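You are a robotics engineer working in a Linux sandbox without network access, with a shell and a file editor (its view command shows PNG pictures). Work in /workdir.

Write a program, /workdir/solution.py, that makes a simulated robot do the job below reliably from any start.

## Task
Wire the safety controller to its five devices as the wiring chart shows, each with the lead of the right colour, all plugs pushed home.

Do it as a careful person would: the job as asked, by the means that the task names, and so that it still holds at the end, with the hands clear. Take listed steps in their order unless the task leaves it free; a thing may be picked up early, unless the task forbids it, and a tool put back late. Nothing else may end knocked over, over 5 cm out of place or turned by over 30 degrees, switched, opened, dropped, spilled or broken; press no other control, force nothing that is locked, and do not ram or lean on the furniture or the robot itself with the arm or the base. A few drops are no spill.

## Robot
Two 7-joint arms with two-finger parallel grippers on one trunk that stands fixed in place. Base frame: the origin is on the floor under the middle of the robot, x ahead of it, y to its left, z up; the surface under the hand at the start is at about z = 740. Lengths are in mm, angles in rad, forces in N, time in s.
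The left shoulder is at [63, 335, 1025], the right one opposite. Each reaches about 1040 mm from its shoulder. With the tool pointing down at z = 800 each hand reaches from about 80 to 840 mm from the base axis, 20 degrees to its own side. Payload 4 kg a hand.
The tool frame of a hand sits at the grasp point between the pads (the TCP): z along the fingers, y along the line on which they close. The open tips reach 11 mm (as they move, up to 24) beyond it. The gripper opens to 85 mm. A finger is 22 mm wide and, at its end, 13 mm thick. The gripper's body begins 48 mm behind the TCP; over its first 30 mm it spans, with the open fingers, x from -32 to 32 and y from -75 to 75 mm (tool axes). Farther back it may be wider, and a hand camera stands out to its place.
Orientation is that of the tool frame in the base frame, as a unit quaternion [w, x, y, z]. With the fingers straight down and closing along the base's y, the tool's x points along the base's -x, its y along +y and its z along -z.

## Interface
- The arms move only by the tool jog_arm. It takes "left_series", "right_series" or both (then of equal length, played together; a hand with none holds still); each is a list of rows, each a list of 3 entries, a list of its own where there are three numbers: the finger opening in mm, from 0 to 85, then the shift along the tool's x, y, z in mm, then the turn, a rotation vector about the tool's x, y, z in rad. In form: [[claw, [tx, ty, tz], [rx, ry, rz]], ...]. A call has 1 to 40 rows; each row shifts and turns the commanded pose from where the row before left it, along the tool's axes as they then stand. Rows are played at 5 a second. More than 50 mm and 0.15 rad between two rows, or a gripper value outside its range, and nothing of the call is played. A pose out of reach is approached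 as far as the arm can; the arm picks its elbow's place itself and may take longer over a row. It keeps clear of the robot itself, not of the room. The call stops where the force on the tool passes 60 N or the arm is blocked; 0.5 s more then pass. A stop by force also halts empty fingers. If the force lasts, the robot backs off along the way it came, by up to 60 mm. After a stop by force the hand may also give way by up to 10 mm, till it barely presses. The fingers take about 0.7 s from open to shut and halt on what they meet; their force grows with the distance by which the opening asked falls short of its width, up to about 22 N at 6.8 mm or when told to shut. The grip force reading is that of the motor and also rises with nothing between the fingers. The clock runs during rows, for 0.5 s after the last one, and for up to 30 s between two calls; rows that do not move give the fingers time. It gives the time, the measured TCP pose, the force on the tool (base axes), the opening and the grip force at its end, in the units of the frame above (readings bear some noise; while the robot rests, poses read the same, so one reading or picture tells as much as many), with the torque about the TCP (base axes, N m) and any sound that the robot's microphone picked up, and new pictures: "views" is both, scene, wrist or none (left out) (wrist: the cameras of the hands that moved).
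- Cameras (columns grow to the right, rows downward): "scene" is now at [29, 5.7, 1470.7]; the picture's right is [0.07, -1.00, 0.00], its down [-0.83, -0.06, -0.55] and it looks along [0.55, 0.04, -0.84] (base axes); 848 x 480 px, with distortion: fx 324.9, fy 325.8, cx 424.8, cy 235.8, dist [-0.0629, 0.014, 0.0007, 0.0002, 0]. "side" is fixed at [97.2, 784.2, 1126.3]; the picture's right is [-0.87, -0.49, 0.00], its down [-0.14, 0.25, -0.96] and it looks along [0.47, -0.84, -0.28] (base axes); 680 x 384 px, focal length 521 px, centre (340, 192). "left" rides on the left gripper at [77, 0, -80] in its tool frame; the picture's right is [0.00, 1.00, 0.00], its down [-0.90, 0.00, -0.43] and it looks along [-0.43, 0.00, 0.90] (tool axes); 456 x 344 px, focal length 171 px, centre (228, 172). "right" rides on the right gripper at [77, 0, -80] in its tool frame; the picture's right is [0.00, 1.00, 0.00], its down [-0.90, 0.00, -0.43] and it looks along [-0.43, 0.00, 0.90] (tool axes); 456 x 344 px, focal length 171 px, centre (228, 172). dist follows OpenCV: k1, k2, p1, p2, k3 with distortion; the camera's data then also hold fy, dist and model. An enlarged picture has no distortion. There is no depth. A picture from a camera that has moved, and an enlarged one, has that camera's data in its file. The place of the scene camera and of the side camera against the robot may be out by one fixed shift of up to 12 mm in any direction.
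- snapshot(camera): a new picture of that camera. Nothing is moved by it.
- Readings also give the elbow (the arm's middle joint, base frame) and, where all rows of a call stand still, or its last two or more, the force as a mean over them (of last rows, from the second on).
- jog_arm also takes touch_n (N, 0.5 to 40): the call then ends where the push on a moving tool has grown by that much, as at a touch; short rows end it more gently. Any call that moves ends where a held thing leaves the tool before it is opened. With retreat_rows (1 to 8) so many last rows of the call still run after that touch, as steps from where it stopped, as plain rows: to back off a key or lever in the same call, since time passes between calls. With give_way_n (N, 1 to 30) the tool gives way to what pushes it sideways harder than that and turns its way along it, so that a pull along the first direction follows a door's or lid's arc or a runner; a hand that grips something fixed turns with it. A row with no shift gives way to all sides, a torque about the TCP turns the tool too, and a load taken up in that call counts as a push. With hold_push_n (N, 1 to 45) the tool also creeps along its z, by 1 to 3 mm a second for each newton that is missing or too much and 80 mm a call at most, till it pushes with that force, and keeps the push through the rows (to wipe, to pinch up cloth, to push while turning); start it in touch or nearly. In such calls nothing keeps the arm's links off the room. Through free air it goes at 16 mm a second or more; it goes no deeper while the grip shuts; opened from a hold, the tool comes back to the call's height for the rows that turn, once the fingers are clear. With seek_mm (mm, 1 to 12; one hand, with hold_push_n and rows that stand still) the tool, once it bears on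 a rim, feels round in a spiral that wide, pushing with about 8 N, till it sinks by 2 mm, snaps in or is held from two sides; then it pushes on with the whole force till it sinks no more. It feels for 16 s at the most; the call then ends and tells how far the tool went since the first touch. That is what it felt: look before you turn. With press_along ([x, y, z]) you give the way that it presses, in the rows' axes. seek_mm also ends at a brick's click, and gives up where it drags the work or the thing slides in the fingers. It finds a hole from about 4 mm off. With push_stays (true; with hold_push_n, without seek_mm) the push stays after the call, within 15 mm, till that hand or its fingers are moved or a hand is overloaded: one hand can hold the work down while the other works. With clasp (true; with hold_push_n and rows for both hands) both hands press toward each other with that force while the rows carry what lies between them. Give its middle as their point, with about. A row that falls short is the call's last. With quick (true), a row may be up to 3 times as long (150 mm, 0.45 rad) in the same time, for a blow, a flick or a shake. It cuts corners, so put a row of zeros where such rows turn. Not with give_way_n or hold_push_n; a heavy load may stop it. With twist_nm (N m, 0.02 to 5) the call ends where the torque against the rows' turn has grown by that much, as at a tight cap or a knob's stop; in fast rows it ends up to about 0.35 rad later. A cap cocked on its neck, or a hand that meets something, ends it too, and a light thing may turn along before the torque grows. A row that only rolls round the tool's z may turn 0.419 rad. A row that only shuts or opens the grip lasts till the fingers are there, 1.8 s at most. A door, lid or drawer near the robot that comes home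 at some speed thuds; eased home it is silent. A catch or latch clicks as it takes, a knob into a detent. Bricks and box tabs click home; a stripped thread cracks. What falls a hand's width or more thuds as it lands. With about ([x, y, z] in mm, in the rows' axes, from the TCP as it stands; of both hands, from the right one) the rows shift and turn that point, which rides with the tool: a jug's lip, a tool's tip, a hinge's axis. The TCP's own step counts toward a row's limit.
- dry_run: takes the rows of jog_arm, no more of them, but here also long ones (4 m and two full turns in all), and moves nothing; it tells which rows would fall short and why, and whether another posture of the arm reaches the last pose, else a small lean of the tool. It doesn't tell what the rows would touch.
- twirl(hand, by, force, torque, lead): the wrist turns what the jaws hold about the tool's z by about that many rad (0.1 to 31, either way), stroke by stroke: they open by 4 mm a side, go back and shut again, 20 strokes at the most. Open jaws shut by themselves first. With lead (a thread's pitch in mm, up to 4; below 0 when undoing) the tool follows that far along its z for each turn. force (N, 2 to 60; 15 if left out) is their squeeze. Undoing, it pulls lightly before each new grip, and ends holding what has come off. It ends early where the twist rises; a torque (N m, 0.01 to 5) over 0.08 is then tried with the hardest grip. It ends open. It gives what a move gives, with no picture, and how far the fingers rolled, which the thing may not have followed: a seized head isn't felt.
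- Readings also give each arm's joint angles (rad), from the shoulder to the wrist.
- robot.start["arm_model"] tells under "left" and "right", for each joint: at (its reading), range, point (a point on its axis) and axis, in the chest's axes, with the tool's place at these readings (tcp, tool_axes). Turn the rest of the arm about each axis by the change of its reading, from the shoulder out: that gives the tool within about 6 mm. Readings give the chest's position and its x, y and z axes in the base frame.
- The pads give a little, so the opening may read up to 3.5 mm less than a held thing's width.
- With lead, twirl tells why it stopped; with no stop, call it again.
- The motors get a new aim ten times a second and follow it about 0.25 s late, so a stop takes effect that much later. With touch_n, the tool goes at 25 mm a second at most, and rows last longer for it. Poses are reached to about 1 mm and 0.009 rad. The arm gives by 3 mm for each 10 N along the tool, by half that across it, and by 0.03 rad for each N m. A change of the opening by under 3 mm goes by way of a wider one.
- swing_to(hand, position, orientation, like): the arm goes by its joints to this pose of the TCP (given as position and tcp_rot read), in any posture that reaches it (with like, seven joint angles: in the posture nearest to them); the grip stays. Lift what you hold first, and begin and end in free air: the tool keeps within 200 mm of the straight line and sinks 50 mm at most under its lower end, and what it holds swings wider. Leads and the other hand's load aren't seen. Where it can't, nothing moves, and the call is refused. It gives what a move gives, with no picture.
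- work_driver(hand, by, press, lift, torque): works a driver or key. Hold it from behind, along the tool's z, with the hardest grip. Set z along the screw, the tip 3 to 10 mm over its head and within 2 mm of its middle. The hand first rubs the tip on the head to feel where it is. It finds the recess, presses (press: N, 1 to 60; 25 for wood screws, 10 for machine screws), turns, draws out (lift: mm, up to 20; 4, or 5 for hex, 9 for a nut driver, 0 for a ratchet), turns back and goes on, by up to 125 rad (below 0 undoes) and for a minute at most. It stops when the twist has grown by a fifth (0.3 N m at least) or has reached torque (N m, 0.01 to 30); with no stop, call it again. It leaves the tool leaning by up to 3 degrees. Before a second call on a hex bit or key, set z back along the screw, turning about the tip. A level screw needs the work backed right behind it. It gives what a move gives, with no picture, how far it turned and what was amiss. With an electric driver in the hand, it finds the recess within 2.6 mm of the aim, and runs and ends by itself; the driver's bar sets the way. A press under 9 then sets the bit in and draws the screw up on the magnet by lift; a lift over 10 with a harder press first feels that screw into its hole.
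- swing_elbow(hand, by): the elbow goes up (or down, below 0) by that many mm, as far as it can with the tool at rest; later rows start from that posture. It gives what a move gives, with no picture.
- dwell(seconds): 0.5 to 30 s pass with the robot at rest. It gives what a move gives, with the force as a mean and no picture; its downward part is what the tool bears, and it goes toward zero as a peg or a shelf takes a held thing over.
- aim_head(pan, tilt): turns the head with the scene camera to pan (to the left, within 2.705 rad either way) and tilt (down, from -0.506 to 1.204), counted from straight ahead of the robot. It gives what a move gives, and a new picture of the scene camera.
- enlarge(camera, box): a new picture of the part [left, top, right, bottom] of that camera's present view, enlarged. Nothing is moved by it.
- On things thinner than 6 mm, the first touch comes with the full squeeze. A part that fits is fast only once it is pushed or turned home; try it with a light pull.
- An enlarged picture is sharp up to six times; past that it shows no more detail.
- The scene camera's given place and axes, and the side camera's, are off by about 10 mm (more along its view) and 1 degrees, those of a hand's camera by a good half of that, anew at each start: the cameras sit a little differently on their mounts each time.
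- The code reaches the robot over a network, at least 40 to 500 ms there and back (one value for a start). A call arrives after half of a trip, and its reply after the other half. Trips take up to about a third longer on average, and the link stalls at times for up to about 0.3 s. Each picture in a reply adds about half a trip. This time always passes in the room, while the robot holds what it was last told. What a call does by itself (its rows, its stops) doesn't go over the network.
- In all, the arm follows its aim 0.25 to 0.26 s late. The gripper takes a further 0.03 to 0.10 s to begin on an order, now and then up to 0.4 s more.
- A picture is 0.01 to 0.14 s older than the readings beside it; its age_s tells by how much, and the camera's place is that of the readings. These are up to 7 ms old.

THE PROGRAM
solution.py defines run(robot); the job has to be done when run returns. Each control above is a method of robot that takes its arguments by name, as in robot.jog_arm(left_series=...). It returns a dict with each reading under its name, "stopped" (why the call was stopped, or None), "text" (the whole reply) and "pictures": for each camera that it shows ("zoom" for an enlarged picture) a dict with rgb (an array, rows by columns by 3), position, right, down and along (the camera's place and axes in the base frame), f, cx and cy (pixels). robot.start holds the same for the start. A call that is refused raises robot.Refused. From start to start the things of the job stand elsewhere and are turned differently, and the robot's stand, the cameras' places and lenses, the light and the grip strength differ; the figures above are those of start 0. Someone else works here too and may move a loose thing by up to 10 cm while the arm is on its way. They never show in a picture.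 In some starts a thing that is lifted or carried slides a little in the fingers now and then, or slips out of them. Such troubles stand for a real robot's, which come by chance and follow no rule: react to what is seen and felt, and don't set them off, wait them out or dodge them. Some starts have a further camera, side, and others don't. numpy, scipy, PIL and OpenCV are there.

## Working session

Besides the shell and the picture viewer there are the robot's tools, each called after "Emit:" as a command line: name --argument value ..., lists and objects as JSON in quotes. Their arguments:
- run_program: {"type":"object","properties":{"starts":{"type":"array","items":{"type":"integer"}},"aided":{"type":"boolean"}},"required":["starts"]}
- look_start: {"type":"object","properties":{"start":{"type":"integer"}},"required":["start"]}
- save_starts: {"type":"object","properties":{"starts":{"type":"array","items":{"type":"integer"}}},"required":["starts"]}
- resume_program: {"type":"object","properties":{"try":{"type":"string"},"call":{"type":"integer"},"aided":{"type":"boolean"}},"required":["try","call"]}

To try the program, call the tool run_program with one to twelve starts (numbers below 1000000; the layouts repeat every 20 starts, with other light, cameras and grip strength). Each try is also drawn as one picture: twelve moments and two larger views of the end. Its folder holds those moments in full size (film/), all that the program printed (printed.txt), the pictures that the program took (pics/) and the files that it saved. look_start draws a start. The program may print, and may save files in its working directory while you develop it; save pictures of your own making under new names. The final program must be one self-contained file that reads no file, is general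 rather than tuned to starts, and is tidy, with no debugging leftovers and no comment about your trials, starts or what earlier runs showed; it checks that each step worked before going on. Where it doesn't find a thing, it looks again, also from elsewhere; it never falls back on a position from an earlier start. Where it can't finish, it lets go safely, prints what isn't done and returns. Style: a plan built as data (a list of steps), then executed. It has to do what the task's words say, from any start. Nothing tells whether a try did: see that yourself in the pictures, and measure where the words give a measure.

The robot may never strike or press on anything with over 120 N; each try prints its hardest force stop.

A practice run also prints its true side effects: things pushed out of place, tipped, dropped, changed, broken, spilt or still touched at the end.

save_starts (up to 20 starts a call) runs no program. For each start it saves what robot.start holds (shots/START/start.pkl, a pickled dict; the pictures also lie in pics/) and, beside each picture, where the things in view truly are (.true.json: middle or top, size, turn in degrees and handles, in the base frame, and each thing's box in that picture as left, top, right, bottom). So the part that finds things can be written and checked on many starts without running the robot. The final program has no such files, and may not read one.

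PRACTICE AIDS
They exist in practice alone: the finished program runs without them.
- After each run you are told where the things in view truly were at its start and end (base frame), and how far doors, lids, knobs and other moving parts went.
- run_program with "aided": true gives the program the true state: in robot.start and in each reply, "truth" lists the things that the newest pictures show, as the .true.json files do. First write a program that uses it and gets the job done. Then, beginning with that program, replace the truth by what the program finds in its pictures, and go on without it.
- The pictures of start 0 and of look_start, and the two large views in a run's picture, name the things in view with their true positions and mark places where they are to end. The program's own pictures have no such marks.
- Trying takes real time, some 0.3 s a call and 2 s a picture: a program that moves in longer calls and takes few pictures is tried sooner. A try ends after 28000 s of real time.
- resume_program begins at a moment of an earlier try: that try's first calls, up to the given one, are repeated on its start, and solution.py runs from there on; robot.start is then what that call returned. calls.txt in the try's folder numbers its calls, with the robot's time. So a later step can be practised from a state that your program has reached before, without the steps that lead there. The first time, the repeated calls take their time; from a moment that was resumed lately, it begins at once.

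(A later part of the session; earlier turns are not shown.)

Emit:
run_program --starts '[138,133,134]'

```text
start 138: the program ran to its end; ended at 751 s after 268 calls; force stops 0; side effects: none; picture: runs/031_start138/film.png
truly, at the start (base frame, mm): red lead middle [364.0, 313.0, 743.0]; red plug middle [493.0, 328.0, 748.0], turned -97.0 degrees; red plug middle [486.0, 268.0, 748.0], turned -97.0 degrees; yellow lead middle [288.0, 19.0, 743.0]; yellow plug middle [401.0, 81.0, 748.0], turned -75.0 degrees; yellow plug middle [417.0, 24.0, 748.0], turned -75.0 degrees; green lead middle [328.0, -206.0, 743.0]; green plug middle [457.0, -219.0, 748.0], turned -109.0 degrees; green plug middle [437.0, -275.0, 748.0], turned -109.0 degrees; blue lead middle [342.0, 198.0, 743.0]; blue plug middle [471.0, 186.0, 748.0], turned -109.0 degrees; blue plug middle [452.0, 129.0, 748.0], turned -109.0 degrees; white lead middle [346.0, -83.0, 743.0]; white plug middle [476.0, -75.0, 748.0], turned -100.0 degrees; white plug middle [466.0, -134.0, 748.0], turned -100.0 degrees; wiring chart middle [713.0, 46.0, 913.0], turned -90.0 degrees
truly, at the end (base frame, mm): red lead middle [404.0, 197.0, 765.0]; red plug middle [527.0, 235.0, 790.0], turned -90.0 degrees; red plug middle [527.0, 152.0, 790.0], turned -90.0 degrees; yellow lead middle [411.0, 216.0, 770.0]; yellow plug middle [527.0, 315.0, 791.0], turned -90.0 degrees; yellow plug middle [527.0, 116.0, 791.0], turned -90.0 degrees; green lead middle [417.0, -36.0, 769.0]; green plug middle [527.0, 80.0, 790.0], turned -90.0 degrees; green plug middle [527.0, -155.0, 790.0], turned -90.0 degrees; blue lead middle [406.0, -16.0, 765.0]; blue plug middle [527.0, 44.0, 791.0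], turned -90.0 degrees; blue plug middle [527.0, -75.0, 790.0], turned -90.0 degrees; white lead middle [419.0, -112.0, 769.0]; white plug middle [527.0, 8.0, 791.0], turned -90.0 degrees; white plug middle [527.0, -235.0, 790.0], turned -90.0 degrees
((-0.15, 1.0),)
All five leads are wired and their plugs are home.

start 133: the program ran to its end; ended at 797 s after 287 calls; force stops 0; side effects: none; picture: runs/031_start133/film.png
truly, at the start (base frame, mm): red lead middle [432.0, 269.0, 743.0]; red plug middle [560.0, 251.0, 748.0], turned -111.0 degrees; red plug middle [538.0, 195.0, 748.0], turned -111.0 degrees; yellow lead middle [477.0, 12.0, 743.0]; yellow plug middle [605.0, 19.0, 748.0], turned -96.0 degrees; yellow plug middle [598.0, -39.0, 748.0], turned -100.0 degrees; green lead middle [446.0, -240.0, 743.0]; green plug middle [576.0, -244.0, 748.0], turned -105.0 degrees; green plug middle [560.0, -302.0, 748.0], turned -105.0 degrees; blue lead middle [508.0, 71.0, 745.0]; blue plug middle [624.0, 133.0, 748.0], turned -72.0 degrees; blue plug middle [634.0, 77.0, 748.0], turned -76.0 degrees; white lead middle [513.0, -128.0, 743.0]; white plug middle [637.0, -90.0, 748.0], turned -86.0 degrees; white plug middle [641.0, -150.0, 748.0], turned -86.0 degrees
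truly, at the end (base frame, mm): red lead middle [554.0, 147.0, 765.0]; red plug middle [677.0, 185.0, 790.0], turned -90.0 degrees; red plug middle [677.0, 102.0, 790.0], turned -90.0 degrees; yellow lead middle [561.0, 166.0, 768.0]; yellow plug middle [676.0, 265.0, 789.0], turned -90.0 degrees; yellow plug middle [677.0, 66.0, 790.0], turned -90.0 degrees; green lead middle [567.0, -86.0, 769.0]; green plug middle [677.0, 30.0, 791.0], turned -90.0 degrees; green plug middle [677.0, -205.0, 790.0], turned -90.0 degrees; blue lead middle [556.0, -66.0, 764.0]; blue plug middle [677.0, -6.0, 790.0], turned -90.0 degrees; blue plug middle [677.0, -125.0, 790.0], turned -90.0 degrees; white lead middle [569.0, -162.0, 769.0]; white plug middle [677.0, -42.0, 791.0], turned -90.0 degrees; white plug middle [677.0, -285.0, 791.0], turned -90.0 degrees
((-0.15, 1.0),)
All five leads are wired and their plugs are home.

start 134: the program ran to its end; ended at 913 s after 296 calls; force stops 0; side effects: none; picture: runs/031_start134/film.png
truly, at the start (base frame, mm): red lead middle [390.0, 380.0, 743.0]; red plug middle [515.0, 415.0, 748.0], turned -88.0 degrees; red plug middle [518.0, 355.0, 748.0], turned -88.0 degrees; yellow lead middle [373.0, 49.0, 743.0]; yellow plug middle [486.0, 113.0, 748.0], turned -74.0 degrees; yellow plug middle [503.0, 56.0, 748.0], turned -79.0 degrees; green lead middle [416.0, -167.0, 743.0]; green plug middle [542.0, -135.0, 748.0], turned -89.0 degrees; green plug middle [543.0, -195.0, 748.0], turned -89.0 degrees; blue lead middle [370.0, 211.0, 743.0]; blue plug middle [498.0, 231.0, 748.0], turned -94.0 degrees; blue plug middle [494.0, 171.0, 748.0], turned -94.0 degrees; white lead middle [353.0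, -2.0, 745.0]; white plug middle [505.0, -28.0, 748.0], turned -105.0 degrees; white plug middle [427.0, -62.0, 748.0], turned -91.0 degrees; wiring chart middle [756.0, 90.0, 913.0], turned -90.0 degrees
truly, at the end (base frame, mm): red lead middle [454.0, 248.0, 766.0]; red plug middle [577.0, 285.0, 791.0], turned -90.0 degrees; red plug middle [577.0, 202.0, 790.0], turned -90.0 degrees; yellow lead middle [461.0, 265.0, 770.0]; yellow plug middle [577.0, 365.0, 791.0], turned -90.0 degrees; yellow plug middle [577.0, 166.0, 791.0], turned -90.0 degrees; green lead middle [468.0, 13.0, 767.0]; green plug middle [577.0, 130.0, 791.0], turned -90.0 degrees; green plug middle [577.0, -105.0, 791.0], turned -90.0 degrees; blue lead middle [455.0, 34.0, 765.0]; blue plug middle [577.0, 94.0, 790.0], turned -90.0 degrees; blue plug middle [577.0, -25.0, 790.0], turned -90.0 degrees; white lead middle [469.0, -62.0, 768.0]; white plug middle [577.0, 58.0, 791.0], turned -90.0 degrees; white plug middle [577.0, -185.0, 791.0], turned -90.0 degrees
((0.15, 0.8), (-0.15, 1.0))
All five leads are wired and their plugs are home.
```

```bash
cd /workdir && cat build.sh && ./build.sh final && wc -l solution.py && python -c "import ast;ast.parse(open('solution.py').read())" && tail -60 solution.py && grep -n "open(\|log(\|DEV\|keep(" solution.py | head
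```

```text
#!/bin/bash
# dev build: ./build.sh ; final build: ./build.sh final
cd /workdir
if [ "$1" = final ]; then cat src/*.py | grep -v '# DEV$' > solution.py
else cat src/a_head.py dev/devlog.py src/[b-z]_*.py > solution.py; fi
python -m py_compile solution.py
1458 solution.py

    def sorting_plan(self):
        """The steps that move leads away from where the others will come to hang."""
        aside = self.sorting().aside()
        return [Step(f"lay the {lead.colour} lead aside", self.bring, (lead, goal, SORTING_ATTEMPTS))
                for lead, inner in aside.items() for goal in bay_goals(inner)]

    def wiring_plan(self):
        """The steps that are still needed, going by a fresh look at the sockets and the table."""
        for socket in sockets_seen(self.head_view(self.rail.corners([0], [-350, 270], [-50, 50])), self.rail, 3):
            self.seated.pop(socket, None)
            self.pressed.discard(socket)
        plan = [Step(f"press the {self.seated[socket]} plug home", self.press_home, (self.seated[socket], socket, gap))
                for socket, gap in self.gaps().items() if gap > (6.0 if socket in self.pressed else 2.6)]
        sorting = self.sorting()
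        for lead in sorting.order():
            for goal in socket_goals(lead, sorting.loose[lead].plugs):
                if goal.socket not in self.seated:
                    where = "the controller" if goal.socket in PORTS else "its device"
                    plan.append(Step(f"plug the {lead.colour} lead into {where}", self.bring, (lead, goal, ATTEMPTS)))
        return plan


def carry_out(job, plan):
    """Runs the steps in turn; returns whether all of them worked."""
    worked = True
    for step in plan:
        try:
            step.action(*step.arguments)
        except (Trouble, job.robot.Refused) as trouble:
            print(f"Could not {step.text} this time: {trouble}.")
            job.let_go()
            worked = False
    return worked


def insist(job, plan):
    """Runs steps that depend on each other, each twice at the most; returns whether it got through."""
    return all(carry_out(job, [step]) or carry_out(job, [step]) for step in plan)


def run(robot):
    job = Job(robot)
    try:
        if not any(insist(job, job.looking_plan(head_pose)) for head_pose in HEAD_POSES):
            raise Trouble("without the sockets and the chart no lead can be plugged in")
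        carry_out(job, job.sorting_plan())
        plan = job.wiring_plan()
        for _ in range(ROUNDS):
            if plan:
                carry_out(job, plan)
                plan = job.wiring_plan()
        for step in plan:
            print(f"Not done: {step.text}.")
        if not plan:
            print("All five leads are wired and their plugs are home.")
    except (Trouble, robot.Refused) as trouble:
        print(f"The wiring is not finished: {trouble}.")
        job.let_go()
    insist(job, [Step("take the hands clear", job.clear_hands, ())])
20:DEVICES = (0, 1, 7, 8, 9)
318:    r, g, b = np.moveaxis(np.log(rgb + np.float32(6)), -1, 0)
325:    return ridge / (0.8 * (np.log(261.0) - light + ridge)).clip(0.04, 0.15)
444:        outward = -np.array(np.gradient(np.log(blurred(long, 8.0) + 1e-3)))
558:    devices = sockets_named(DEVICES, 210, -27, 13, "numbers")
```

Emit:
run_program --starts '[200,201,202,203,204,205,206,207,208,209]'

```text
start 200: the program ran to its end; ended at 872 s after 322 calls; force stops 0; side effects: none; picture: runs/032_start200/film.png
truly, at the start (base frame, mm): red lead middle [451.0, 256.0, 743.0]; red plug middle [540.0, 349.0, 748.0], turned -57.0 degrees; red plug middle [574.0, 299.0, 748.0], turned -55.0 degrees; yellow lead middle [420.0, 104.0, 743.0]; yellow plug middle [544.0, 140.0, 748.0], turned -87.0 degrees; yellow plug middle [547.0, 80.0, 748.0], turned -87.0 degrees; green lead middle [405.0, -91.0, 744.0]; green plug middle [525.0, -140.0, 748.0], turned -125.0 degrees; green plug middle [491.0, -189.0, 748.0], turned -124.0 degrees; blue lead middle [408.0, 240.0, 745.0]; blue plug middle [539.0, 241.0, 748.0], turned -98.0 degrees; blue plug middle [523.0, 184.0, 748.0], turned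 -101.0 degrees; white lead middle [357.0, -65.0, 745.0]; white plug middle [465.0, 21.0, 748.0], turned -64.0 degrees; white plug middle [477.0, -43.0, 748.0], turned -65.0 degrees
truly, at the end (base frame, mm): red lead middle [504.0, 247.0, 765.0]; red plug middle [627.0, 285.0, 790.0], turned -90.0 degrees; red plug middle [627.0, 202.0, 790.0], turned -90.0 degrees; yellow lead middle [511.0, 266.0, 769.0]; yellow plug middle [627.0, 365.0, 790.0], turned -90.0 degrees; yellow plug middle [627.0, 166.0, 791.0], turned -90.0 degrees; green lead middle [517.0, 12.0, 768.0]; green plug middle [627.0, 130.0, 790.0], turned -89.0 degrees; green plug middle [627.0, -105.0, 790.0], turned -90.0 degrees; blue lead middle [506.0, 34.0, 763.0]; blue plug middle [627.0, 94.0, 790.0], turned -90.0 degrees; blue plug middle [627.0, -25.0, 790.0], turned -90.0 degrees; white lead middle [542.0, -59.0, 774.0]; white plug middle [627.0, -185.0, 791.0], turned -90.0 degrees; white plug middle [627.0, 58.0, 790.0], turned -155.0 degrees
All five leads are wired and their plugs are home.

start 201: the program ran to its end; ended at 777 s after 269 calls; force stops 0; side effects: none; picture: runs/032_start201/film.png
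truly, at the start (base frame, mm): red lead middle [341.0, 176.0, 744.0]; red plug middle [455.0, 244.0, 748.0], turned -68.0 degrees; red plug middle [469.0, 182.0, 748.0], turned -75.0 degrees; yellow lead middle [372.0, 18.0, 743.0]; yellow plug middle [504.0, 13.0, 748.0], turned -103.0 degrees; yellow plug middle [483.0, -42.0, 748.0], turned -106.0 degrees; green lead middle [345.0, -271.0, 743.0]; green plug middle [458.0, -209.0, 748.0], turned -75.0 degrees; green plug middle [474.0, -267.0, 748.0], turned -75.0 degrees; blue lead middle [331.0, 104.0, 745.0]; blue plug middle [473.0, 122.0, 748.0], turned -89.0 degrees; blue plug middle [437.0, 79.0, 748.0], turned -80.0 degrees; white lead middle [355.0, -132.0, 743.0]; white plug middle [479.0, -92.0, 748.0], turned -85.0 degrees; white plug middle [484.0, -151.0, 748.0], turned -85.0 degrees; wiring chart middle [756.0, -10.0, 913.0], turned -90.0 degrees
truly, at the end (base frame, mm): red lead middle [472.0, 119.0, 768.0]; red plug middle [577.0, 185.0, 790.0], turned -90.0 degrees; red plug middle [577.0, 102.0, 790.0], turned -90.0 degrees; yellow lead middle [486.0, 129.0, 773.0]; yellow plug middle [577.0, 265.0, 790.0], turned -90.0 degrees; yellow plug middle [577.0, 66.0, 791.0], turned -154.0 degrees; green lead middle [468.0, -86.0, 766.0]; green plug middle [577.0, 30.0, 791.0], turned -90.0 degrees; green plug middle [577.0, -205.0, 790.0], turned -90.0 degrees; blue lead middle [475.0, -19.0, 767.0]; blue plug middle [577.0, -6.0, 789.0], turned -90.0 degrees; blue plug middle [577.0, -125.0, 790.0], turned -91.0 degrees; white lead middle [469.0, -162.0, 767.0]; white plug middle [577.0, -42.0, 791.0], turned -90.0 degrees; white plug middle [577.0, -285.0, 791.0], turned -90.0 degrees
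All five leads are wired and their plugs are home.

start 202: the program ran to its end; ended at 750 s after 284 calls; force stops 0; side effects: none; picture: runs/032_start202/film.png
truly, at the start (base frame, mm): red lead middle [421.0, 196.0, 743.0]; red plug middle [550.0, 189.0, 748.0], turned -107.0 degrees; red plug middle [533.0, 131.0, 748.0], turned -107.0 degrees; yellow lead middle [442.0, -91.0, 743.0]; yellow plug middle [557.0, -32.0, 748.0], turned -76.0 degrees; yellow plug middle [572.0, -90.0, 748.0], turned -76.0 degrees; green lead middle [464.0, -404.0, 743.0]; green plug middle [555.0, -312.0, 748.0], turned -58.0 degrees; green plug middle [587.0, -363.0, 748.0], turned -58.0 degrees; blue lead middle [456.0, 2.0, 743.0]; blue plug middle [563.0, 75.0, 748.0], turned -69.0 degrees; blue plug middle [585.0, 19.0, 748.0], turned -69.0 degrees; white lead middle [499.0, -177.0, 743.0]; white plug middle [621.0, -131.0, 748.0], turned -83.0 degrees; white plug middle [628.0, -191.0, 748.0], turned -83.0 degrees
truly, at the end (base frame, mm): red lead middle [554.0, 96.0, 766.0]; red plug middle [677.0, 135.0, 790.0], turned -90.0 degrees; red plug middle [677.0, 52.0, 791.0], turned -90.0 degrees; yellow lead middle [561.0, 116.0, 770.0]; yellow plug middle [677.0, 215.0, 791.0], turned -90.0 degrees; yellow plug middle [677.0, 16.0, 791.0], turned -90.0 degrees; green lead middle [567.0, -136.0, 770.0]; green plug middle [677.0, -20.0, 791.0], turned -90.0 degrees; green plug middle [677.0, -255.0, 791.0], turned -90.0 degrees; blue lead middle [556.0, -114.0, 765.0]; blue plug middle [677.0, -56.0, 791.0], turned -90.0 degrees; blue plug middle [677.0, -175.0, 790.0], turned -90.0 degrees; white lead middle [569.0, -212.0, 769.0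]; white plug middle [677.0, -92.0, 791.0], turned -90.0 degrees; white plug middle [677.0, -335.0, 791.0], turned -90.0 degrees
All five leads are wired and their plugs are home.

start 203: the program ran to its end; ended at 797 s after 296 calls; force stops 0; side effects: none; picture: runs/032_start203/film.png
truly, at the start (base frame, mm): red lead middle [502.0, 347.0, 743.0]; red plug middle [629.0, 372.0, 748.0], turned -93.0 degrees; red plug middle [627.0, 312.0, 748.0], turned -93.0 degrees; yellow lead middle [486.0, 86.0, 743.0]; yellow plug middle [614.0, 81.0, 748.0], turned -107.0 degrees; yellow plug middle [600.0, 22.0, 748.0], turned -110.0 degrees; green lead middle [366.0, -97.0, 741.0]; green plug middle [496.0, -91.0, 748.0], turned -101.0 degrees; green plug middle [484.0, -150.0, 748.0], turned -101.0 degrees; blue lead middle [505.0, 169.0, 743.0]; blue plug middle [631.0, 206.0, 748.0], turned -85.0 degrees; blue plug middle [631.0, 146.0, 748.0], turned -87.0 degrees; white lead middle [503.0, -109.0, 744.0]; white plug middle [631.0, -108.0, 748.0], turned -99.0 degrees; white plug middle [621.0, -168.0, 748.0], turned -99.0 degrees; wiring chart middle [855.0, -43.0, 913.0], turned -90.0 degrees
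truly, at the end (base frame, mm): red lead middle [554.0, 196.0, 765.0]; red plug middle [677.0, 235.0, 790.0], turned -90.0 degrees; red plug middle [677.0, 152.0, 790.0], turned -90.0 degrees; yellow lead middle [561.0, 216.0, 770.0]; yellow plug middle [677.0, 315.0, 791.0], turned -90.0 degrees; yellow plug middle [677.0, 116.0, 790.0], turned -90.0 degrees; green lead middle [567.0, -36.0, 769.0]; green plug middle [677.0, 80.0, 790.0], turned -90.0 degrees; green plug middle [677.0, -155.0, 790.0], turned -90.0 degrees; blue lead middle [556.0, -16.0, 765.0]; blue plug middle [677.0, 44.0, 790.0], turned -90.0 degrees; blue plug middle [677.0, -75.0, 791.0], turned -90.0 degrees; white lead middle [568.0, -109.0, 770.0]; white plug middle [677.0, 8.0, 791.0], turned -90.0 degrees; white plug middle [677.0, -235.0, 791.0], turned -90.0 degrees
All five leads are wired and their plugs are home.

start 204: the program ran to its end; ended at 738 s after 272 calls; force stops 0; side effects: none; picture: runs/032_start204/film.png
truly, at the start (base frame, mm): red lead middle [493.0, 304.0, 743.0]; red plug middle [610.0, 361.0, 748.0], turned -78.0 degrees; red plug middle [623.0, 302.0, 748.0], turned -78.0 degrees; yellow lead middle [466.0, -10.0, 743.0]; yellow plug middle [558.0, 80.0, 748.0], turned -59.0 degrees; yellow plug middle [589.0, 29.0, 748.0], turned -59.0 degrees; green lead middle [446.0, -224.0, 744.0]; green plug middle [571.0, -193.0, 748.0], turned -90.0 degrees; green plug middle [573.0, -252.0, 748.0], turned -89.0 degrees; blue lead middle [435.0, 149.0, 743.0]; blue plug middle [558.0, 190.0, 748.0], turned -85.0 degrees; blue plug middle [563.0, 130.0, 748.0], turned -85.0 degrees; white lead middle [490.0, -158.0, 744.0]; white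 plug middle [591.0, -76.0, 748.0], turned -64.0 degrees; white plug middle [617.0, -131.0, 748.0], turned -64.0 degrees; wiring chart middle [853.0, 30.0, 913.0], turned -91.0 degrees
truly, at the end (base frame, mm): red lead middle [554.0, 196.0, 766.0]; red plug middle [677.0, 235.0, 791.0], turned -90.0 degrees; red plug middle [677.0, 152.0, 790.0], turned -90.0 degrees; yellow lead middle [561.0, 215.0, 770.0]; yellow plug middle [677.0, 315.0, 791.0], turned -90.0 degrees; yellow plug middle [677.0, 116.0, 791.0], turned -91.0 degrees; green lead middle [568.0, -40.0, 770.0]; green plug middle [677.0, 80.0, 791.0], turned -144.0 degrees; green plug middle [677.0, -155.0, 791.0], turned -90.0 degrees; blue lead middle [556.0, -13.0, 765.0]; blue plug middle [677.0, 44.0, 790.0], turned -91.0 degrees; blue plug middle [677.0, -75.0, 790.0], turned -90.0 degrees; white lead middle [580.0, -98.0, 768.0]; white plug middle [677.0, 8.0, 790.0], turned -90.0 degrees; white plug middle [677.0, -235.0, 790.0], turned -90.0 degrees
All five leads are wired and their plugs are home.

start 205: the program ran to its end; ended at 850 s after 295 calls; force stops 0; side effects: none; picture: runs/032_start205/film.png
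truly, at the start (base frame, mm): red lead middle [400.0, 156.0, 743.0]; red plug middle [529.0, 177.0, 748.0], turned -94.0 degrees; red plug middle [524.0, 117.0, 748.0], turned -94.0 degrees; yellow lead middle [371.0, -85.0, 744.0]; yellow plug middle [502.0, -88.0, 748.0], turned -106.0 degrees; yellow plug middle [485.0, -147.0, 748.0], turned -101.0 degrees; green lead middle [269.0, -308.0, 742.0]; green plug middle [398.0, -292.0, 748.0], turned -96.0 degrees; green plug middle [391.0, -352.0, 748.0], turned -96.0 degrees; blue lead middle [330.0, -54.0, 743.0]; blue plug middle [421.0, 20.0, 748.0], turned -79.0 degrees; blue plug middle [472.0, -39.0, 748.0], turned -70.0 degrees; white lead middle [411.0, -229.0, 743.0]; white plug middle [537.0, -197.0, 748.0], turned -89.0 degrees; white plug middle [538.0, -257.0, 748.0], turned -89.0 degrees
truly, at the end (base frame, mm): red lead middle [454.0, 43.0, 765.0]; red plug middle [577.0, 85.0, 790.0], turned -90.0 degrees; red plug middle [577.0, 2.0, 790.0], turned -90.0 degrees; yellow lead middle [463.0, 52.0, 769.0]; yellow plug middle [577.0, 165.0, 790.0], turned -90.0 degrees; yellow plug middle [577.0, -34.0, 791.0], turned -90.0 degrees; green lead middle [468.0, -186.0, 767.0]; green plug middle [577.0, -70.0, 791.0], turned -90.0 degrees; green plug middle [577.0, -305.0, 791.0], turned -90.0 degrees; blue lead middle [482.0, -110.0, 772.0]; blue plug middle [577.0, -106.0, 790.0], turned -90.0 degrees; blue plug middle [577.0, -224.0, 790.0], turned -91.0 degrees; white lead middle [469.0, -263.0, 767.0]; white plug middle [577.0, -142.0, 790.0], turned -90.0 degrees; white plug middle [577.0, -385.0, 790.0], turned -89.0 degrees
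Setback with the yellow lead: the lead caught on something.
All five leads are wired and their plugs are home.

start 206: the program ran to its end; ended at 3043 s after 1319 calls; force stops 0; side effects: none; picture: runs/032_start206/film.png
truly, at the start (base frame, mm): red lead middle [489.0, 92.0, 744.0]; red plug middle [586.0, 174.0, 748.0], turned -70.0 degrees; red plug middle [617.0, 122.0, 748.0], turned -60.0 degrees; yellow lead middle [518.0, -95.0, 743.0]; yellow plug middle [643.0, -60.0, 748.0], turned -88.0 degrees; yellow plug middle [645.0, -120.0, 748.0], turned -88.0 degrees; green lead middle [361.0, -305.0, 740.0]; green plug middle [486.0, -291.0, 748.0], turned -98.0 degrees; green plug middle [485.0, -350.0, 748.0], turned -97.0 degrees; blue lead middle [459.0, 51.0, 743.0]; blue plug middle [589.0, 50.0, 748.0], turned -102.0 degrees; blue plug middle [575.0, -7.0, 748.0], turned -104.0 degrees; white lead middle [397.0, -225.0, 743.0]; white plug middle [519.0, -174.0, 748.0], turned -80.0 degrees; white plug middle [523.0, -233.0, 748.0], turned -84.0 degrees
truly, at the end (base frame, mm): red lead middle [573.0, 16.0, 764.0]; red plug middle [677.0, 85.0, 790.0], turned -89.0 degrees; red plug middle [677.0, 2.0, 790.0], turned -90.0 degrees; yellow lead middle [567.0, 52.0, 761.0]; yellow plug middle [677.0, 165.0, 790.0], turned -90.0 degrees; yellow plug middle [677.0, -34.0, 790.0], turned -90.0 degrees; green lead middle [606.0, -186.0, 777.0]; green plug middle [677.0, -70.0, 790.0], turned -89.0 degrees; green plug middle [677.0, -305.0, 790.0], turned -90.0 degrees; blue lead middle [588.0, -109.0, 763.0]; blue plug middle [677.0, -106.0, 790.0], turned -91.0 degrees; blue plug middle [677.0, -224.0, 790.0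], turned -92.0 degrees; white lead middle [621.0, -210.0, 786.0]; white plug middle [619.0, -379.0, 751.0], turned 173.0 degrees; white plug middle [677.0, -142.0, 791.0], turned -90.0 degrees
h.
Setback with the white lead: the white plug is out of reach.
Setback with the white lead: the white plug is out of reach.
Setback with the white lead: the white plug is out of reach.
Setback with the white lead: the white plug is out of reach.
Setback with the white lead: the white plug is out of reach.
Setback with the white lead: the white plug is out of reach.
Setback with the white lead: the white plug is out of reach.
Could not plug the white lead into its device this time: the plug could not be brought there.
Setback with the white lead: the white plug is out of reach.
Setback with the white lead: the white plug is out of reach.
Setback with the white lead: the white plug is out of reach.
Setback with the white lead: the white plug is out of reach.
Setback with the white lead: the white plug is out of reach.
Setback with the white lead: the white plug is out of reach.
Setback with the white lead: the white plug is out of reach.
Setback with the white lead: the white plug is out of reach.
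Setback with the white lead: the white plug is out of reach.
Could not plug the white lead into its device this time: the plug could not be brought there.
Setback with the white lead: the white plug is out of reach.
Setback with the white lead: the white plug is out of reach.
Setback with the white lead: the white plug is out of reach.
Setback with the white lead: the white plug is out of reach.
Setback with the white lead: the white plug is out of reach.
Setback with the white lead: the white plug is out of reach.
Setback with the white lead: the white plug is out of reach.
Setback with the white lead: the white plug is out of reach.
Setback with the white lead: the white plug is out of reach.
Could not plug the white lead into its device this time: the plug could not be brought there.
Setback with the white lead: the white plug is out of reach.
Setback with the white lead: the white plug is out of reach.
Setback with the white lead: the white plug is out of reach.
Setback with the white lead: the white plug is out of reach.
Setback with the white lead: the white plug is out of reach.
Setback with the white lead: the white plug is out of reach.
Setback with the white lead: the white plug is out of reach.
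Setback with the white lead: the white plug is out of reach.
Setback with the white lead: the white plug is out of reach.
Could not plug the white lead into its device this time: the plug could not be brought there.
Not done: plug the white lead into its device.

start 207: the program ran to its end; ended at 723 s after 282 calls; force stops 0; side effects: none; picture: runs/032_start207/film.png
truly, at the start (base frame, mm): red lead middle [334.0, 223.0, 743.0]; red plug middle [453.0, 277.0, 748.0], turned -79.0 degrees; red plug middle [464.0, 218.0, 748.0], turned -79.0 degrees; yellow lead middle [374.0, -50.0, 743.0]; yellow plug middle [491.0, 6.0, 748.0], turned -77.0 degrees; yellow plug middle [504.0, -52.0, 748.0], turned -78.0 degrees; green lead middle [286.0, -265.0, 743.0]; green plug middle [405.0, -207.0, 748.0], turned -78.0 degrees; green plug middle [414.0, -271.0, 748.0], turned -73.0 degrees; blue lead middle [390.0, 55.0, 743.0]; blue plug middle [507.0, 110.0, 748.0], turned -78.0 degrees; blue plug middle [520.0, 52.0, 748.0], turned -78.0 degrees; white lead middle [414.0, -257.0, 743.0]; white plug middle [507.0, -167.0, 748.0], turned -59.0 degrees; white plug middle [538.0, -219.0, 748.0], turned -60.0 degrees; wiring chart middle [756.0, 17.0, 913.0], turned -91.0 degrees
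truly, at the end (base frame, mm): red lead middle [454.0, 151.0, 765.0]; red plug middle [577.0, 185.0, 790.0], turned -90.0 degrees; red plug middle [577.0, 102.0, 790.0], turned -91.0 degrees; yellow lead middle [461.0, 167.0, 770.0]; yellow plug middle [577.0, 265.0, 790.0], turned -90.0 degrees; yellow plug middle [577.0, 67.0, 791.0], turned -91.0 degrees; green lead middle [466.0, -87.0, 769.0]; green plug middle [577.0, 30.0, 790.0], turned -90.0 degrees; green plug middle [577.0, -205.0, 790.0], turned -90.0 degrees; blue lead middle [456.0, -66.0, 764.0]; blue plug middle [577.0, -6.0, 790.0], turned -90.0 degrees; blue plug middle [577.0, -125.0, 790.0], turned -91.0 degrees; white lead middle [469.0, -163.0, 768.0]; white plug middle [577.0, -42.0, 791.0], turned -90.0 degrees; white plug middle [577.0, -285.0, 791.0], turned -90.0 degrees
All five leads are wired and their plugs are home.

start 208: the program ran to its end; ended at 887 s after 311 calls; force stops 0; side effects: none; picture: runs/032_start208/film.png
truly, at the start (base frame, mm): red lead middle [450.0, 191.0, 743.0]; red plug middle [580.0, 186.0, 748.0], turned -105.0 degrees; red plug middle [564.0, 128.0, 748.0], turned -105.0 degrees; yellow lead middle [508.0, -152.0, 743.0]; yellow plug middle [626.0, -98.0, 748.0], turned -79.0 degrees; yellow plug middle [637.0, -157.0, 748.0], turned -79.0 degrees; green lead middle [526.0, -366.0, 743.0]; green plug middle [652.0, -336.0, 748.0], turned -90.0 degrees; green plug middle [652.0, -396.0, 748.0], turned -90.0 degrees; blue lead middle [447.0, -17.0, 743.0]; blue plug middle [569.0, 28.0, 748.0], turned -83.0 degrees; blue plug middle [576.0, -31.0, 748.0], turned -83.0 degrees; white lead middle [477.0, -256.0, 743.0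]; white plug middle [598.0, -209.0, 748.0], turned -83.0 degrees; white plug middle [605.0, -269.0, 748.0], turned -83.0 degrees
truly, at the end (base frame, mm): red lead middle [554.0, 46.0, 765.0]; red plug middle [677.0, 85.0, 790.0], turned -90.0 degrees; red plug middle [677.0, 2.0, 790.0], turned -90.0 degrees; yellow lead middle [561.0, 65.0, 769.0]; yellow plug middle [677.0, 165.0, 791.0], turned -90.0 degrees; yellow plug middle [677.0, -34.0, 789.0], turned -90.0 degrees; green lead middle [567.0, -187.0, 768.0]; green plug middle [677.0, -70.0, 790.0], turned -90.0 degrees; green plug middle [677.0, -305.0, 791.0], turned -90.0 degrees; blue lead middle [558.0, -172.0, 760.0]; blue plug middle [677.0, -106.0, 789.0], turned -89.0 degrees; blue plug middle [677.0, -225.0, 790.0], turned -90.0 degrees; white lead middle [568.0, -263.0, 769.0]; white plug middle [677.0, -142.0, 791.0], turned -89.0 degrees; white plug middle [677.0, -385.0, 791.0], turned -90.0 degrees
All five leads are wired and their plugs are home.

start 209: the program ran to its end; ended at 778 s after 285 calls; force stops 0; side effects: none; picture: runs/032_start209/film.png
truly, at the start (base frame, mm): red lead middle [368.0, 216.0, 743.0]; red plug middle [490.0, 259.0, 748.0], turned -84.0 degrees; red plug middle [497.0, 200.0, 748.0], turned -84.0 degrees; yellow lead middle [414.0, -43.0, 743.0]; yellow plug middle [518.0, 33.0, 748.0], turned -67.0 degrees; yellow plug middle [541.0, -22.0, 748.0], turned -67.0 degrees; green lead middle [371.0, -299.0, 743.0]; green plug middle [485.0, -238.0, 748.0], turned -76.0 degrees; green plug middle [500.0, -296.0, 748.0], turned -76.0 degrees; blue lead middle [383.0, 133.0, 743.0]; blue plug middle [512.0, 150.0,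 748.0], turned -96.0 degrees; blue plug middle [506.0, 90.0, 748.0], turned -96.0 degrees; white lead middle [317.0, -141.0, 743.0]; white plug middle [439.0, -95.0, 748.0], turned -83.0 degrees; white plug middle [446.0, -154.0, 748.0], turned -83.0 degrees; wiring chart middle [755.0, -25.0, 913.0], turned -91.0 degrees
truly, at the end (base frame, mm): red lead middle [454.0, 146.0, 766.0]; red plug middle [577.0, 185.0, 791.0], turned -90.0 degrees; red plug middle [577.0, 102.0, 790.0], turned -90.0 degrees; yellow lead middle [461.0, 166.0, 770.0]; yellow plug middle [577.0, 265.0, 790.0], turned -90.0 degrees; yellow plug middle [577.0, 66.0, 791.0], turned -90.0 degrees; green lead middle [466.0, -86.0, 770.0]; green plug middle [577.0, 30.0, 790.0], turned -90.0 degrees; green plug middle [577.0, -205.0, 791.0], turned -90.0 degrees; blue lead middle [455.0, -64.0, 765.0]; blue plug middle [577.0, -6.0, 790.0], turned -91.0 degrees; blue plug middle [577.0, -125.0, 790.0], turned -90.0 degrees; white lead middle [468.0, -163.0, 770.0]; white plug middle [577.0, -42.0, 791.0], turned -89.0 degrees; white plug middle [577.0, -285.0, 791.0], turned -90.0 degrees
All five leads are wired and their plugs are home.
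```

View /workdir/runs/032_start206/film.png

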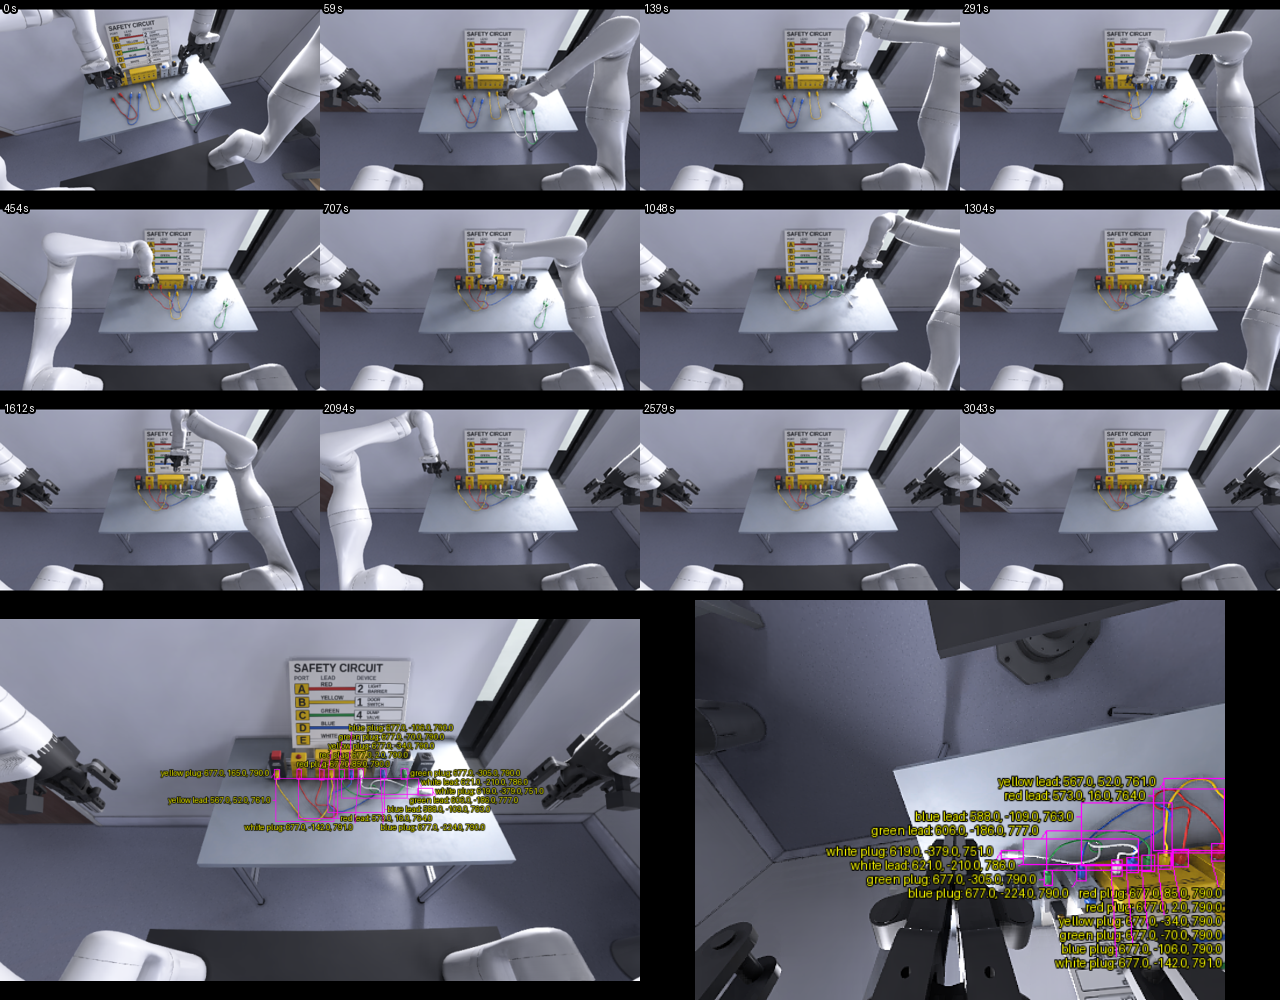

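```bash
cd /workdir && uniq -c runs/032_start206/printed.txt; ls runs/032_start206; ls runs/032_start206/pics | wc -l; cp solution.py solution_032.py; cp -r src src_032; wc -l src/*.py; ls dev
```

```text
      1 Setback with the green lead: the lead caught on something.
      9 Setback with the white lead: the white plug is out of reach.
      1 Could not plug the white lead into its device this time: the plug could not be brought there.
      9 Setback with the white lead: the white plug is out of reach.
      1 Could not plug the white lead into its device this time: the plug could not be brought there.
      9 Setback with the white lead: the white plug is out of reach.
      1 Could not plug the white lead into its device this time: the plug could not be brought there.
      9 Setback with the white lead: the white plug is out of reach.
      1 Could not plug the white lead into its device this time: the plug could not be brought there.
      1 Not done: plug the white lead into its device.
calls.txt
film
film.png
pics
printed.txt
solution.py
1442
  128 src/a_head.py
  140 src/b_rail.py
  221 src/c_leads.py
   72 src/d_chart.py
  152 src/e_hand.py
  166 src/f_holds.py
  150 src/f_order.py
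  452 src/g_job.py
 1481 total
aided.py
aided2.py
base.py
data.py
devlog.py
exp1.py
exp2.py
exp3.py
exp4.py
exp5.py
exp6.py
find0.py
first.py
lg.sh
mont.py
nv.py
ov.py
sm.sh
spotviz.py
t1.py
t10.py
t11.py
t12.py
t13.py
t14.py
t15.py
t16.py
t17.py
t18.py
t19.py
t2.py
t20.py
t21.py
t22.py
t23.py
t24.py
t25.py
t26.py
t27.py
t28.py
t3.py
t30.py
t31.py
t32.py
t33.py
t34.py
t35.py
t36.py
t37.py
t38.py
t39.py
t4.py
t40.py
t41.py
t42.py
t5.py
t6.py
t7.py
t8.py
t9.py
thr.pkl
unused.py
util.py
wh.pkl
wide.py
x.py
```

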